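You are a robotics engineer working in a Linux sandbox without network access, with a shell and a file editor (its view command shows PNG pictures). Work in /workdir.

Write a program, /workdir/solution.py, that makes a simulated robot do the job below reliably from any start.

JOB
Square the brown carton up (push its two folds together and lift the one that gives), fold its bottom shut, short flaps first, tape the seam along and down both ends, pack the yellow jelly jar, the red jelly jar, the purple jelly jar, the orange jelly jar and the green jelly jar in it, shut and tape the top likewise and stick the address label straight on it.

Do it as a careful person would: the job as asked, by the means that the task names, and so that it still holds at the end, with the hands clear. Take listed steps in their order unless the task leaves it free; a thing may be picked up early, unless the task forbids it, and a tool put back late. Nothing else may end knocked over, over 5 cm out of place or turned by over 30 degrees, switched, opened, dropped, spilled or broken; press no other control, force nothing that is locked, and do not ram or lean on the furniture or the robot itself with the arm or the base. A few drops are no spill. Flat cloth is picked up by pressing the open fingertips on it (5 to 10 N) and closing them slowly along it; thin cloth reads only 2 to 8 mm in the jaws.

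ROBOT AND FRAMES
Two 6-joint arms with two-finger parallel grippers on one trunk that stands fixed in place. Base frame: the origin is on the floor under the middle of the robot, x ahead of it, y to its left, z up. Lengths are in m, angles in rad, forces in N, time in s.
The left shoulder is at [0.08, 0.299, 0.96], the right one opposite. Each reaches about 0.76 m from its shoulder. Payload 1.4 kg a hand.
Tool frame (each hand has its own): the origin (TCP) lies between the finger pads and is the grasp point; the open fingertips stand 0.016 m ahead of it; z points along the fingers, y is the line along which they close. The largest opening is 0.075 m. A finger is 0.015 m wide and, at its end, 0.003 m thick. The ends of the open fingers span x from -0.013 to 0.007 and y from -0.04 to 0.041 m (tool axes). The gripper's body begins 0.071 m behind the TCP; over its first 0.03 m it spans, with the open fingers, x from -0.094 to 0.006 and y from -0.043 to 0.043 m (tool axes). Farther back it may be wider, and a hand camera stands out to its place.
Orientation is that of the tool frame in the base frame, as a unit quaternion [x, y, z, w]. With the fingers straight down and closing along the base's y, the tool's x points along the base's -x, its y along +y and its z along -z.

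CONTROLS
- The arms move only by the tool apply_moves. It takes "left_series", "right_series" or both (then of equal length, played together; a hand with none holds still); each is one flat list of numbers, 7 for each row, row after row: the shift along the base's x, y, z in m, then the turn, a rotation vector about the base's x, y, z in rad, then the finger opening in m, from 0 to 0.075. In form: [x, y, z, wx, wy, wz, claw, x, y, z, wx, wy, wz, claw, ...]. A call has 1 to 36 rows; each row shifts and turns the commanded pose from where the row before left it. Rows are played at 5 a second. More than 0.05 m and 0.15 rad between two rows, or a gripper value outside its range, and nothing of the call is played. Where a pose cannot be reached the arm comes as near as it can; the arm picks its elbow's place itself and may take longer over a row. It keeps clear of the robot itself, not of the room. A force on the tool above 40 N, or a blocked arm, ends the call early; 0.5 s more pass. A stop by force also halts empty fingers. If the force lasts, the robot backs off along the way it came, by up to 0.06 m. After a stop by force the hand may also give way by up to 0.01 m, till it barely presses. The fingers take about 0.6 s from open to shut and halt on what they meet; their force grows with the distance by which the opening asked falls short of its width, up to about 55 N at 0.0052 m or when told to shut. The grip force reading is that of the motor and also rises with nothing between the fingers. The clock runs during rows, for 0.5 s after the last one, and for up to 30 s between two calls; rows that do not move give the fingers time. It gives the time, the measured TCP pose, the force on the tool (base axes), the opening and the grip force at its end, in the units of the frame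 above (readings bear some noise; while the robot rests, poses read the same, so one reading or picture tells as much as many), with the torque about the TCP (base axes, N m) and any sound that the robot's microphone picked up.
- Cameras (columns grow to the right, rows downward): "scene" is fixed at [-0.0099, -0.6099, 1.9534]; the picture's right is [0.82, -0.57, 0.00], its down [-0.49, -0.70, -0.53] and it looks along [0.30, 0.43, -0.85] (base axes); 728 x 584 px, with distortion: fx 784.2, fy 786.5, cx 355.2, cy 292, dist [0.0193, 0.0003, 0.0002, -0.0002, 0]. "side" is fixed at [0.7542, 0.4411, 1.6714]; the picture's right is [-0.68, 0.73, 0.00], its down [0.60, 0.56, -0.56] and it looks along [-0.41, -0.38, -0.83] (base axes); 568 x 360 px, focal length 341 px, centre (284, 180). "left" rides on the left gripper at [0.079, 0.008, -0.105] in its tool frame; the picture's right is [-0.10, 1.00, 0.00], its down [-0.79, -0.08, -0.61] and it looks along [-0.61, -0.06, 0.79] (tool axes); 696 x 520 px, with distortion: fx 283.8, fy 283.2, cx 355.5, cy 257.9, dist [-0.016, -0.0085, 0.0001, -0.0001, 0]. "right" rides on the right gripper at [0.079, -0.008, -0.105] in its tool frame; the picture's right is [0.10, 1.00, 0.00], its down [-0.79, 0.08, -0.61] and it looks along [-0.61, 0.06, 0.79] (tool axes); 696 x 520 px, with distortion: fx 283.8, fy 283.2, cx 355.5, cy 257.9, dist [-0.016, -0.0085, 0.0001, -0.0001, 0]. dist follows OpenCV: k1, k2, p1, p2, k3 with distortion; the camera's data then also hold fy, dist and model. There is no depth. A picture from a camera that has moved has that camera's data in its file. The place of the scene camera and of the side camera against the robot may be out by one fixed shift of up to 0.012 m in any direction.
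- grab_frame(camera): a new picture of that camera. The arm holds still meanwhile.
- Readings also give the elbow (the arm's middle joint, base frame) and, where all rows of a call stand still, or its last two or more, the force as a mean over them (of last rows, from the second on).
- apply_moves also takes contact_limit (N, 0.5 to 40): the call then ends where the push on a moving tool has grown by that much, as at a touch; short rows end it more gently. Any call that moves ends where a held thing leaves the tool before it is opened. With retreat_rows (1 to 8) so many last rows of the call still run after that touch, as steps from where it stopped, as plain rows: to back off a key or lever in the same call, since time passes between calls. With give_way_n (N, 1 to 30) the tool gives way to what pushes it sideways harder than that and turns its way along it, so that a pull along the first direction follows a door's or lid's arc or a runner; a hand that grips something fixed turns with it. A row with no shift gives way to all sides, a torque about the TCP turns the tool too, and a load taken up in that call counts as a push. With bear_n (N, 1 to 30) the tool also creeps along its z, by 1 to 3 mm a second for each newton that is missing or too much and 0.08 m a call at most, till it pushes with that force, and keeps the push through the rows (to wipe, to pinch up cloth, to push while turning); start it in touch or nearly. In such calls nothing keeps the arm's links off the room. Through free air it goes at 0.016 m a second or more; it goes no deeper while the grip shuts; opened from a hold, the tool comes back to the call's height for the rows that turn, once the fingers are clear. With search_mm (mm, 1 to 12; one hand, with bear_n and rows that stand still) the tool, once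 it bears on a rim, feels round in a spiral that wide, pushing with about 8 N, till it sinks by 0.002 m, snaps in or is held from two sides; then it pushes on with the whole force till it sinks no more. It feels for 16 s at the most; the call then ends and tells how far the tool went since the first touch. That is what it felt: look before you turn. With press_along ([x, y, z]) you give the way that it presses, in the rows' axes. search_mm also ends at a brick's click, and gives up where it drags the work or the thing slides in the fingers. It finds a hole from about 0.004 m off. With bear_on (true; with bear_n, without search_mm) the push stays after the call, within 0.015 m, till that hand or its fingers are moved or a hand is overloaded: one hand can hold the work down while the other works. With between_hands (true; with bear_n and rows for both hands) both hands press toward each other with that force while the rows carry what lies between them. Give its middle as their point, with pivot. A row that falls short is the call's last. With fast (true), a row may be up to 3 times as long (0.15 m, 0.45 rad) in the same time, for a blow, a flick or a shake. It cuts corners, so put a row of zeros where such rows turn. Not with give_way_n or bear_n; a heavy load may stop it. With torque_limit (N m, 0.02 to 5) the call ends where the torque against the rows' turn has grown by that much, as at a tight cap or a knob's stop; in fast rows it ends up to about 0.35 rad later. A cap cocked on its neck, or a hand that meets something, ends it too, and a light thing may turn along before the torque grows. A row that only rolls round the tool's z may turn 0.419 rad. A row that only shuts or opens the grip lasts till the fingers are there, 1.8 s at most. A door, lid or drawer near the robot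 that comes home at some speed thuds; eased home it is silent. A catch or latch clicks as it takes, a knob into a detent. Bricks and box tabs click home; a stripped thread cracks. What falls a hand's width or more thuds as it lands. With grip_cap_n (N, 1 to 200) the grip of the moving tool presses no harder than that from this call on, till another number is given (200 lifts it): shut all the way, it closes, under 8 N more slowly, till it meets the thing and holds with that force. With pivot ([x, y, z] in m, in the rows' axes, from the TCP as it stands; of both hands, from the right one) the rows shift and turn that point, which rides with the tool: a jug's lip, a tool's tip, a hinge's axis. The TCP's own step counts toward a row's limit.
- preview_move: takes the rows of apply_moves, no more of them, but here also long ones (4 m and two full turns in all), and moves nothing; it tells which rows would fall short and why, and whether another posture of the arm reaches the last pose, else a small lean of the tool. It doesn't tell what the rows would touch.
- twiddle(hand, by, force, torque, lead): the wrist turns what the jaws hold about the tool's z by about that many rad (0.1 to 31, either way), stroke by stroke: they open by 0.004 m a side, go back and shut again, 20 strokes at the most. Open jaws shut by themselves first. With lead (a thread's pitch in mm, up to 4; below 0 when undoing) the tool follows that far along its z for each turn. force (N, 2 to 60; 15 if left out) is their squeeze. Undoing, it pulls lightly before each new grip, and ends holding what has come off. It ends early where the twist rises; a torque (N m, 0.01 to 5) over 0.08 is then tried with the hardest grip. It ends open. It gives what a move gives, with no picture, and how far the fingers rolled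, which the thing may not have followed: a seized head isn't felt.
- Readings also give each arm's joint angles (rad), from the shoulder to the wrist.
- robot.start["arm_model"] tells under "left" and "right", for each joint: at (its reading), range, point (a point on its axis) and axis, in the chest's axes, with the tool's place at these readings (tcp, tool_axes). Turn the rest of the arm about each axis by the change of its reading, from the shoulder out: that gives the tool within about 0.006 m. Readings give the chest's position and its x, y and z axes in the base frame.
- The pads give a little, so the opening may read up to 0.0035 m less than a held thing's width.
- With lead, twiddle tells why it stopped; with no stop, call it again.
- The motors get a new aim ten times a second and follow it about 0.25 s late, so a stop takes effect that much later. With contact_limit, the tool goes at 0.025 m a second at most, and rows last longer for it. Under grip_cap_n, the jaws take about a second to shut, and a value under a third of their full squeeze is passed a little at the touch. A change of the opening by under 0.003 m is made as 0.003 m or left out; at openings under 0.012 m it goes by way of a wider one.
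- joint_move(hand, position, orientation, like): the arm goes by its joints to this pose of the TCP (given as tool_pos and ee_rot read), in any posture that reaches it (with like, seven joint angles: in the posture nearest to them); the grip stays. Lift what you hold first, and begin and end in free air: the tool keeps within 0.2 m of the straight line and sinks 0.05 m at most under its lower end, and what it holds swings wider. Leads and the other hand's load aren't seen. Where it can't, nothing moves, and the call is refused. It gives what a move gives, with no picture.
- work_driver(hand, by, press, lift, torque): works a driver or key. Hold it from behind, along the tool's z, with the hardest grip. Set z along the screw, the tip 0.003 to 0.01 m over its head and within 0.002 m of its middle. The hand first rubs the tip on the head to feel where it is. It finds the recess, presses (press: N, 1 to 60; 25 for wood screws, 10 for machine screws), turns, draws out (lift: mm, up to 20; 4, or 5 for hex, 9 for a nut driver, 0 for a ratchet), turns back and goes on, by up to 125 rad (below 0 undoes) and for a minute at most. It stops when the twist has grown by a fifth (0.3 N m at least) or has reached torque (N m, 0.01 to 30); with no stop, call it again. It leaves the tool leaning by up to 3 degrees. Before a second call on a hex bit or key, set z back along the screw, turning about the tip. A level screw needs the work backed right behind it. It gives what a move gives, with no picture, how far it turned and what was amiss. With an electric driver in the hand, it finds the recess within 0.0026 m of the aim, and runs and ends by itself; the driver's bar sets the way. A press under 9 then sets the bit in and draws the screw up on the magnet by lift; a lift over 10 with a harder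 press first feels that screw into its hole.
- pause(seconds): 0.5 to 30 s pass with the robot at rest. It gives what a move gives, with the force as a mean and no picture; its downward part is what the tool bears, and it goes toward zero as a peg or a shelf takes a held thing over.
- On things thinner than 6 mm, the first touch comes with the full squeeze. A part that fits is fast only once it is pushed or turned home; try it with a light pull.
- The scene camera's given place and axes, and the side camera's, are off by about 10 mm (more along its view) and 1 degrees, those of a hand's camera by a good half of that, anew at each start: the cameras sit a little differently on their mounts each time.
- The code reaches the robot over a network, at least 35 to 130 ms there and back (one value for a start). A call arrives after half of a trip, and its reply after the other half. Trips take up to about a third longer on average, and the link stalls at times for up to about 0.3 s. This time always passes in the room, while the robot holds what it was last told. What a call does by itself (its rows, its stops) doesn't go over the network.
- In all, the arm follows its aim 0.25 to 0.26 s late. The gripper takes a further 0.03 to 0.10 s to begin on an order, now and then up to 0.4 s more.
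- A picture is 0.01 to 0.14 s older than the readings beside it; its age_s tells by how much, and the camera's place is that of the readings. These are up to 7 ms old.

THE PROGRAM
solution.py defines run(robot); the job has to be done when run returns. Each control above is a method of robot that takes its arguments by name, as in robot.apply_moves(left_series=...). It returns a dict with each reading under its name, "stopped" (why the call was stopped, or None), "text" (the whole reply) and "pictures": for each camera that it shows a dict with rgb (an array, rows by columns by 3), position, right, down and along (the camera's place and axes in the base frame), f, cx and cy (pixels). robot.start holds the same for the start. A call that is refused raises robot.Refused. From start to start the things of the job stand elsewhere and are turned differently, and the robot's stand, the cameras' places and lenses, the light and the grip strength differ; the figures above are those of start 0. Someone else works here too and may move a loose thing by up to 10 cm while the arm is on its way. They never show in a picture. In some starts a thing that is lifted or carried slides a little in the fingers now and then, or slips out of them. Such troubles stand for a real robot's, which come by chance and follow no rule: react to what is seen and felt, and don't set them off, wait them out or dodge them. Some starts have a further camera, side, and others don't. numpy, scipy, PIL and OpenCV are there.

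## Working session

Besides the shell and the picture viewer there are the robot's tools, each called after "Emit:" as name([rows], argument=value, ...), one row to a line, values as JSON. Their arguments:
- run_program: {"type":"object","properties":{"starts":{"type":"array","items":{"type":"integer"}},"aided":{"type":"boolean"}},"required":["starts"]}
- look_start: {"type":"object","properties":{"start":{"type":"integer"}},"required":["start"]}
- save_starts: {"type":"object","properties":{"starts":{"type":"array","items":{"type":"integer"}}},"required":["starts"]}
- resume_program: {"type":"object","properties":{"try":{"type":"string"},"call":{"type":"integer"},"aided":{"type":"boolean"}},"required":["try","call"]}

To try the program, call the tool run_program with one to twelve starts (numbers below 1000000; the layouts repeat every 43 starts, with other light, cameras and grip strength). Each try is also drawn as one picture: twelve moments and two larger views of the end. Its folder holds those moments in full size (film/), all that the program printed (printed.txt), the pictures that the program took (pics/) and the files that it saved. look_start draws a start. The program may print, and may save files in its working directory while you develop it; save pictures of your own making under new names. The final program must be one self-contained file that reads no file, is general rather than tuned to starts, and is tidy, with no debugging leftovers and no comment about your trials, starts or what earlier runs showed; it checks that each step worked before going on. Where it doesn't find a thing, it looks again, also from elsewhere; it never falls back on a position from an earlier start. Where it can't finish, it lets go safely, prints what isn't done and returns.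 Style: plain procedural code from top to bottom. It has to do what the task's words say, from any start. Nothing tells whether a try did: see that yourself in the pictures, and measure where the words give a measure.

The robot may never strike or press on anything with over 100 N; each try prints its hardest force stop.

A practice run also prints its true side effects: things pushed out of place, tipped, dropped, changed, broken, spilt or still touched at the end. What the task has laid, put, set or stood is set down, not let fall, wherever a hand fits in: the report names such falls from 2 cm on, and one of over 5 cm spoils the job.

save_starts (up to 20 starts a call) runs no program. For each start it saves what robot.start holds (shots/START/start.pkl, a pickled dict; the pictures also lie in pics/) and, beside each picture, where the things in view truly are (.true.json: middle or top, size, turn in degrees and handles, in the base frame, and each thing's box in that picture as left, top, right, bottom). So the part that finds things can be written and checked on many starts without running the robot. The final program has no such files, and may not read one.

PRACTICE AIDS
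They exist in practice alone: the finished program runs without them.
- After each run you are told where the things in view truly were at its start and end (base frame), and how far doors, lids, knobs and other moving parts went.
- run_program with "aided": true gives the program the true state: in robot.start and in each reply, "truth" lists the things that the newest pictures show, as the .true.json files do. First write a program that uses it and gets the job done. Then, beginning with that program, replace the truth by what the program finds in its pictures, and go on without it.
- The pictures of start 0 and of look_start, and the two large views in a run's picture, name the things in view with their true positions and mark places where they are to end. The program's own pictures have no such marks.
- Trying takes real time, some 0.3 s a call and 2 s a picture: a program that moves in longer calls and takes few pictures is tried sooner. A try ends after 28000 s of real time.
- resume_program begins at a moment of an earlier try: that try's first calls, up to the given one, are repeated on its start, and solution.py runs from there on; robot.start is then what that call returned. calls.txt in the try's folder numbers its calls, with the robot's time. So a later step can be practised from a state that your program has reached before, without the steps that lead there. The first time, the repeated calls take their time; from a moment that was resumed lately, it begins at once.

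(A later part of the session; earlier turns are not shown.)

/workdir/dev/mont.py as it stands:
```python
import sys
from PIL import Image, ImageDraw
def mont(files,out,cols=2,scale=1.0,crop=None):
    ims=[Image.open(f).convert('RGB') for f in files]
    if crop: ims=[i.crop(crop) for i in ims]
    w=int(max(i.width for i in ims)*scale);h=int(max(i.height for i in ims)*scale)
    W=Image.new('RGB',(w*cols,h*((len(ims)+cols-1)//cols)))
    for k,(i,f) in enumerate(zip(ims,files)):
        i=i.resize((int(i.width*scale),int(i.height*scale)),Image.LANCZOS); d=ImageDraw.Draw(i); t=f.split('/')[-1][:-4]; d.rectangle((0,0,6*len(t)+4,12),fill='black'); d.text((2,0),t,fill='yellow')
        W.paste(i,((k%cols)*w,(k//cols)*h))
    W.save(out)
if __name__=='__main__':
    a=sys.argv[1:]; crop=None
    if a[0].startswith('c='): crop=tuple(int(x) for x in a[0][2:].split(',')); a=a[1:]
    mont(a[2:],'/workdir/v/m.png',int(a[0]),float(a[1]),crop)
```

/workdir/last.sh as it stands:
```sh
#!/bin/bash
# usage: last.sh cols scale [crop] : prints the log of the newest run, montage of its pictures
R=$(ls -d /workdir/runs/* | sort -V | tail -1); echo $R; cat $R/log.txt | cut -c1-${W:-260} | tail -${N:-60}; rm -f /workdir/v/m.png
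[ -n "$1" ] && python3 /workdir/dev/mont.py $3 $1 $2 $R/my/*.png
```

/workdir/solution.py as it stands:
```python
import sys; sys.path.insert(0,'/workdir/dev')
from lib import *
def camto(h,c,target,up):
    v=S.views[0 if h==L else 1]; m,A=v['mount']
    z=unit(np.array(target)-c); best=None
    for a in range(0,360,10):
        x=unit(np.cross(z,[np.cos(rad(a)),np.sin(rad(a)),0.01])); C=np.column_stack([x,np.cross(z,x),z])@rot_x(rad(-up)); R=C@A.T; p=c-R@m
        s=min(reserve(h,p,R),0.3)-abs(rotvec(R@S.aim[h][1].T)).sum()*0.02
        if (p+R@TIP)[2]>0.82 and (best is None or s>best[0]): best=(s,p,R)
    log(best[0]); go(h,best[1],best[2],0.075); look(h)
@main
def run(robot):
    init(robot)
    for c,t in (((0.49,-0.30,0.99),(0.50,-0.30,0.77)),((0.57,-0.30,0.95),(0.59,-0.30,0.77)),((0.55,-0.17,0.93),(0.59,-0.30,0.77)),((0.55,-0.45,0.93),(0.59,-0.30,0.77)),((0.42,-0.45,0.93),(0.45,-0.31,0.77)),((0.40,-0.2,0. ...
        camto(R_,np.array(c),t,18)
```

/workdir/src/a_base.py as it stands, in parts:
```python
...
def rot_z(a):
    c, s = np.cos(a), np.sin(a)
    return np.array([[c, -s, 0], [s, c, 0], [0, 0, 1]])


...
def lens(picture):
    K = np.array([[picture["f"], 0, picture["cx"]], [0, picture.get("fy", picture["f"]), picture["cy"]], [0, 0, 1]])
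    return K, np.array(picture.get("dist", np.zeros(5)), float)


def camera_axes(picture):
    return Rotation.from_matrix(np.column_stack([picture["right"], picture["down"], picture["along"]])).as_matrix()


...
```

View /workdir/v/m.png

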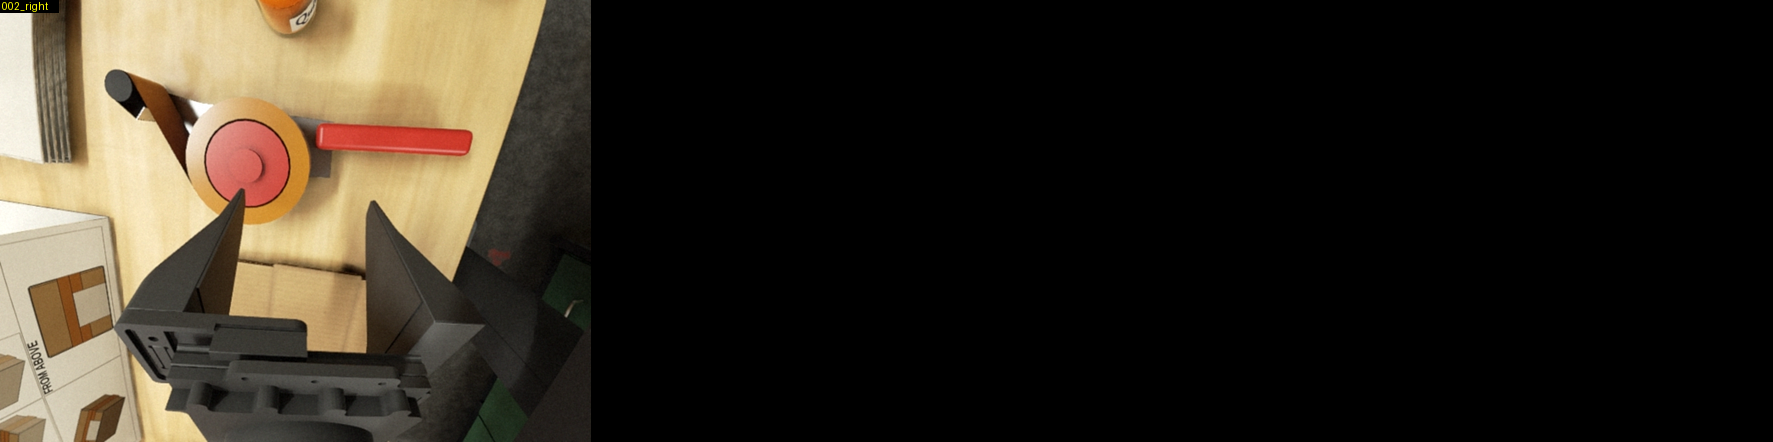

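```bash
cd /workdir && sed -i 's/>0.82 and/>0.805 and/; s/(0.57,-0.30,0.95)/(0.60,-0.30,0.97)/; s/(0.55,-0.17,0.93)/(0.58,-0.15,0.93)/; s/(0.55,-0.45,0.93)/(0.55,-0.45,0.95)/; s/t,18)/t,10)/' solution.py && cat > dev/ortho.py <<'EOF'
import sys; sys.path.insert(0,'/workdir/dev')
from lib import *
from PIL import ImageDraw
def load(f):
    f=f[:-4] if f[-4]=='.' else f
    v=pickle.load(open(f+'.pkl','rb')); v['rgb']=np.array(Image.open(f+'.png'))
    if 'place' not in v: v['place']=np.array(v['position']); v['axes']=camera_axes(v)
    return v
def proj(v,X):
    K,d=lens(v); c=(np.asarray(X,float).reshape(-1,3)-v['place'])@v['axes']; z=np.maximum(c[:,2],1e-3)
    x,y=c[:,0]/z,c[:,1]/z; r2=np.minimum(x*x+y*y,3); k=1+d[0]*r2+d[1]*r2*r2+d[4]*r2**3
    return np.c_[K[0,0]*(x*k+2*d[2]*x*y+d[3]*(r2+2*x*x))+K[0,2],K[1,1]*(y*k+d[2]*(r2+2*y*y)+2*d[3]*x*y)+K[1,2]]
def ortho(v,o,a,b,ra,rb,res=0.0005,grid=0.02):
    # picture: columns along a, rows along b
    A,B=np.meshgrid(np.arange(ra[0],ra[1],res),np.arange(rb[0],rb[1],res)); X=np.array(o)+A[...,None]*np.array(a)+B[...,None]*np.array(b)
    uv=proj(v,X).astype(np.float32).reshape(*A.shape,2); im=Image.fromarray(cv2.remap(v['rgb'],uv[...,0],uv[...,1],cv2.INTER_CUBIC)); d=ImageDraw.Draw(im)
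    if grid:
        for x in np.arange(np.ceil(ra[0]/grid)*grid,ra[1],grid):
            d.text(((x-ra[0])/res-8,0),'%d'%round(x*1000),fill='blue')
            for y in np.arange(np.ceil(rb[0]/grid)*grid,rb[1],grid): c=((x-ra[0])/res,(y-rb[0])/res); d.ellipse((c[0]-1,c[1]-1,c[0]+1,c[1]+1),fill='blue')
        for y in np.arange(np.ceil(rb[0]/grid)*grid,rb[1],grid): d.text((0,(y-rb[0])/res-5),'%d'%round(y*1000),fill='blue')
    return np.array(im)
def save(ims,cols=1):
    h=max(i.shape[0] for i in ims); w=max(i.shape[1] for i in ims); W=np.zeros((h*((len(ims)+cols-1)//cols),w*cols,3),np.uint8)
    for k,i in enumerate(ims): W[k//cols*h:k//cols*h+i.shape[0],k%cols*w:k%cols*w+i.shape[1]]=i if i.ndim==3 else i[...,None]
    Image.fromarray(W).save('/workdir/v/m.png')
def newest(): return sorted(glob.glob('/workdir/runs/*'))[-1]
EOF
```

```text
(no output)
```

Emit:
run_program(starts=[17])

```text
start 17: the program ran to its end; ended at 17 s after 12 calls; force stops 0; side effects: none; picture: runs/024_start17/film.png
truly, at the start (base frame, m): brown carton middle [0.445, 0.085, 0.742], turned -90.0 degrees; jelly jar middle [0.331, 0.439, 0.772], turned 65.0 degrees; brown carton inside top [0.4, 0.085, 0.818], turned -90.0 degrees; jelly jar middle [0.409, 0.342, 0.772], turned -115.0 degrees; jelly jar middle [0.426, 0.441, 0.772], turned -154.0 degrees; jelly jar middle [0.51, -0.43, 0.772], turned -110.0 degrees; jelly jar middle [0.369, -0.496, 0.772], turned 27.0 degrees; address label middle [0.54, 0.305, 0.815], turned -90.0 degrees; red tape gun middle [0.489, -0.303, 0.769], turned 5.0 degrees; parcel twine middle [0.61, -0.49, 0.778], turned -90.0 degrees; brown carton right bottom flap middle [0.36, -0.1, 0.744], turned to -0.0 degrees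 (shut 90.0, open 0.0); gift tag box middle [0.57, 0.535, 0.755], turned -82.0 degrees; brown carton right wall middle [0.445, -0.1, 0.744], turned to 2.0 degrees (shut 90.0, open 0.0); brown carton back bottom flap middle [0.356, -0.065, 0.751], turned to 0.0 degrees (shut 90.0, open 0.0); brown carton back wall middle [0.445, -0.065, 0.751], turned to 178.0 degrees (shut 90.0, open 0.0); label feeder middle [0.566, 0.305, 0.777], turned -90.0 degrees
truly, at the end (base frame, m): brown carton middle [0.445, 0.085, 0.742], turned -90.0 degrees; jelly jar middle [0.331, 0.439, 0.772], turned 65.0 degrees; brown carton inside top [0.4, 0.085, 0.818], turned -90.0 degrees; jelly jar middle [0.409, 0.342, 0.772], turned -115.0 degrees; jelly jar middle [0.426, 0.441, 0.772], turned -154.0 degrees; jelly jar middle [0.51, -0.43, 0.772], turned -110.0 degrees; jelly jar middle [0.369, -0.496, 0.772], turned 27.0 degrees; address label middle [0.54, 0.305, 0.815], turned -90.0 degrees; red tape gun middle [0.489, -0.303, 0.769], turned 5.0 degrees; brown carton right wall middle [0.445, -0.1, 0.744], turned to 2.0 degrees (shut 90.0, open 0.0); brown carton right bottom flap middle [0.36, -0.1, 0.744], turned to -0.0 degrees (shut 90.0, open 0.0); brown carton back wall middle [0.445, -0.065, 0.751], turned to 178.0 degrees (shut 90.0, open 0.0); brown carton back bottom flap middle [0.356, -0.065, 0.751], turned to 0.0 degrees (shut 90.0, open 0.0); brown carton right top flap middle [0.53, -0.1, 0.744], turned to -0.0 degrees (shut 90.0, open 0.0); brown carton back top flap middle [0.534, -0.065, 0.751], turned to 0.0 degrees (shut 90.0, open 0.0); parcel twine middle [0.61, -0.49, 0.778], turned -90.0 degrees
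truly, parts that move: brown carton right bottom flap turns from 90 (shut) to 0 (open) degrees: -0 at the start, -0 to -0 on the way, -0 at the end; brown carton right wall turns from 90 (shut) to 0 (open) degrees: 2 at the start, 2 to 2 on the way, 2 at the end; brown carton back bottom flap turns from 90 (shut) to 0 (open) degrees: 0 at the start, 0 to 0 on the way, 0 at the end; brown carton back wall turns from 90 (shut) to 0 (open) degrees: 178 at the start, 178 to 178 on the way, 178 at the end; brown carton right top flap turns from 90 (shut) to 0 (open) degrees: -0 at the start, -0 to -0 on the way, -0 at the end; brown carton back top flap turns from 90 (shut) to 0 (open) degrees: 0 at the start, 0 to 0 on the way, 0 at the end; brown carton front top flap turns from 90 (shut) to 0 (open) degrees: 0 at the start, 0 to 0 on the way, 0 at the end; brown carton front bottom flap turns from 90 (shut) to 0 (open) degrees: 0 at the start, 0 to 0 on the way, 0 at the end
```

```bash
cd /workdir && ./last.sh | tail -3; python3 - <<'EOF'
import sys; sys.path.insert(0,'/workdir/dev')
from ortho import *
V=[load(f) for f in sorted(glob.glob(newest()+'/my/*.png'))]
a=rot_z(rad(5))@EX; b=-rot_z(rad(5))@EY
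for v in V: print(v['place'])
save([ortho(v,[0.489,-0.303,T+0.054],a,b,(-0.18,0.18),(-0.09,0.09)) for v in V],2)
EOF
```

```text
#9 [14] R[0.433 -0.348 0.845] e[2 1 0] r0 F[3 1 0] o75 g0 
0.2696091577671443
#11 [17] R[0.427 -0.256 0.813] e[0 -1 0] r0 F[-3 -3 2] o75 g0 
[ 0.493 -0.305  0.991]
[ 0.601 -0.297  0.971]
[ 0.586 -0.154  0.931]
[ 0.554 -0.449  0.947]
[ 0.426 -0.45   0.93 ]
[ 0.404 -0.203  0.932]
```

View /workdir/v/m.png

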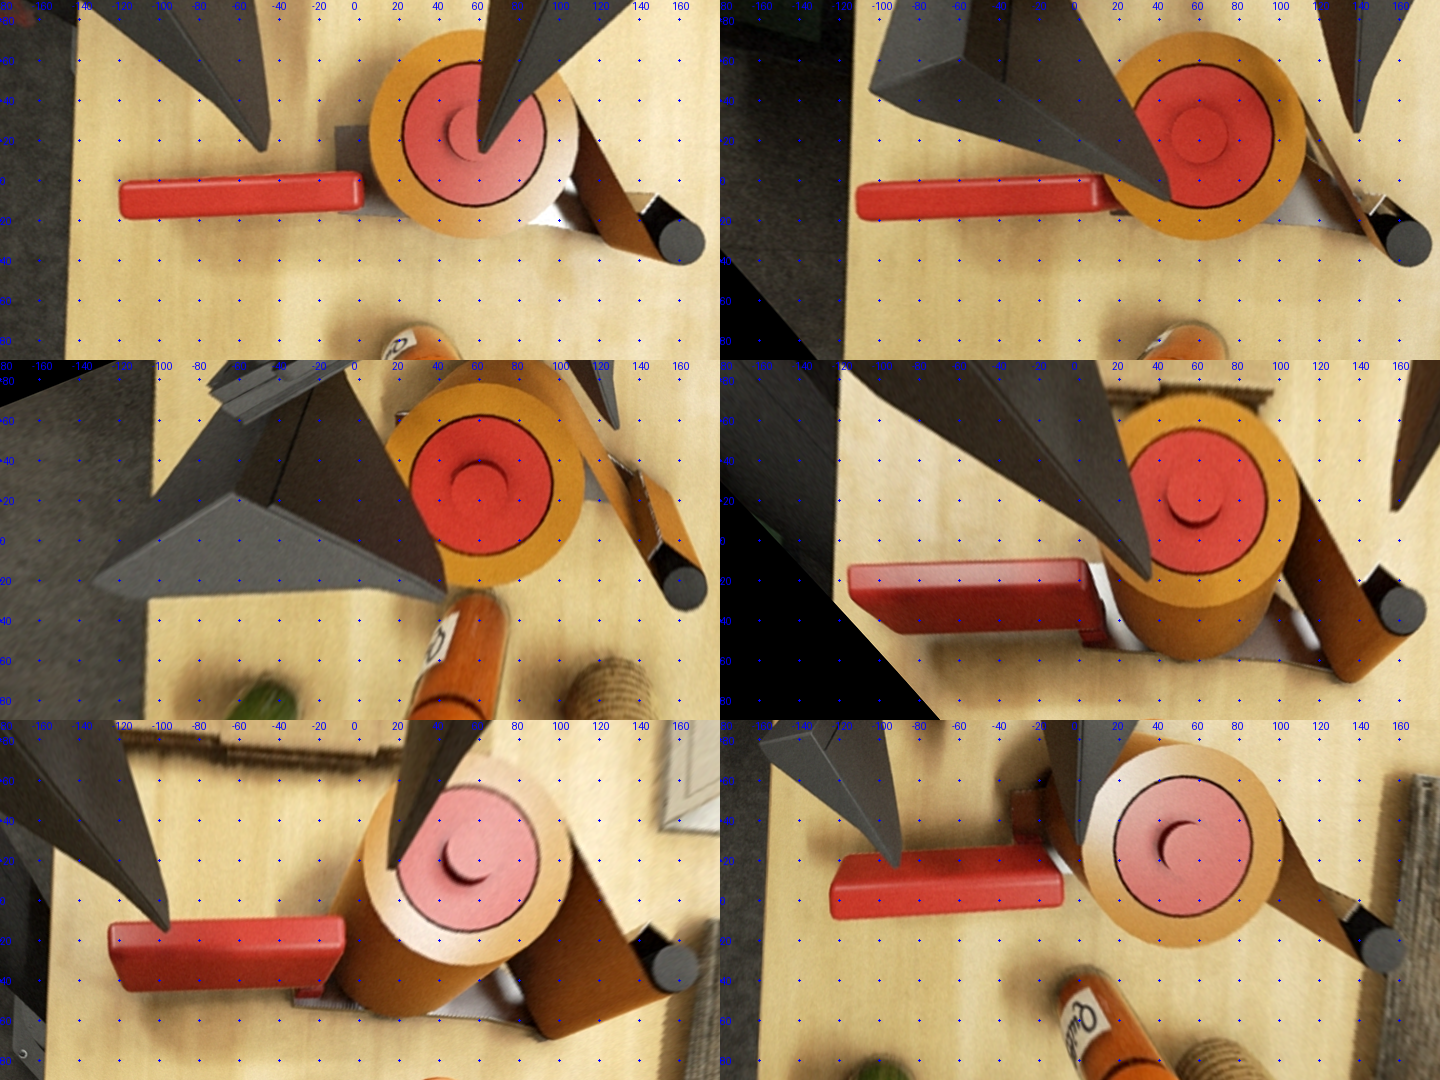

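```bash
cd /workdir && ls . src dev && wc -l src/* dev/*.py
```

```text
.:
cache
dev
last.sh
lay.py
pics
runs
shots
solution.py
src
start0
v

dev:
__pycache__
ba.py
ba3.py
cam.py
fit.py
gauge.py
kin.py
kp.py
lib.py
lib0.py
mont.py
ortho.py
t1.py
t2.py
t3.py
t4.py
t5.py

src:
a_base.py
b_motion.py
  237 src/a_base.py
  201 src/b_motion.py
   65 dev/ba.py
   69 dev/ba3.py
   22 dev/cam.py
   33 dev/fit.py
   48 dev/gauge.py
   44 dev/kin.py
   15 dev/kp.py
   77 dev/lib.py
   93 dev/lib0.py
   15 dev/mont.py
   27 dev/ortho.py
   16 dev/t1.py
   19 dev/t2.py
   11 dev/t3.py
   14 dev/t4.py
   28 dev/t5.py
 1034 total
```

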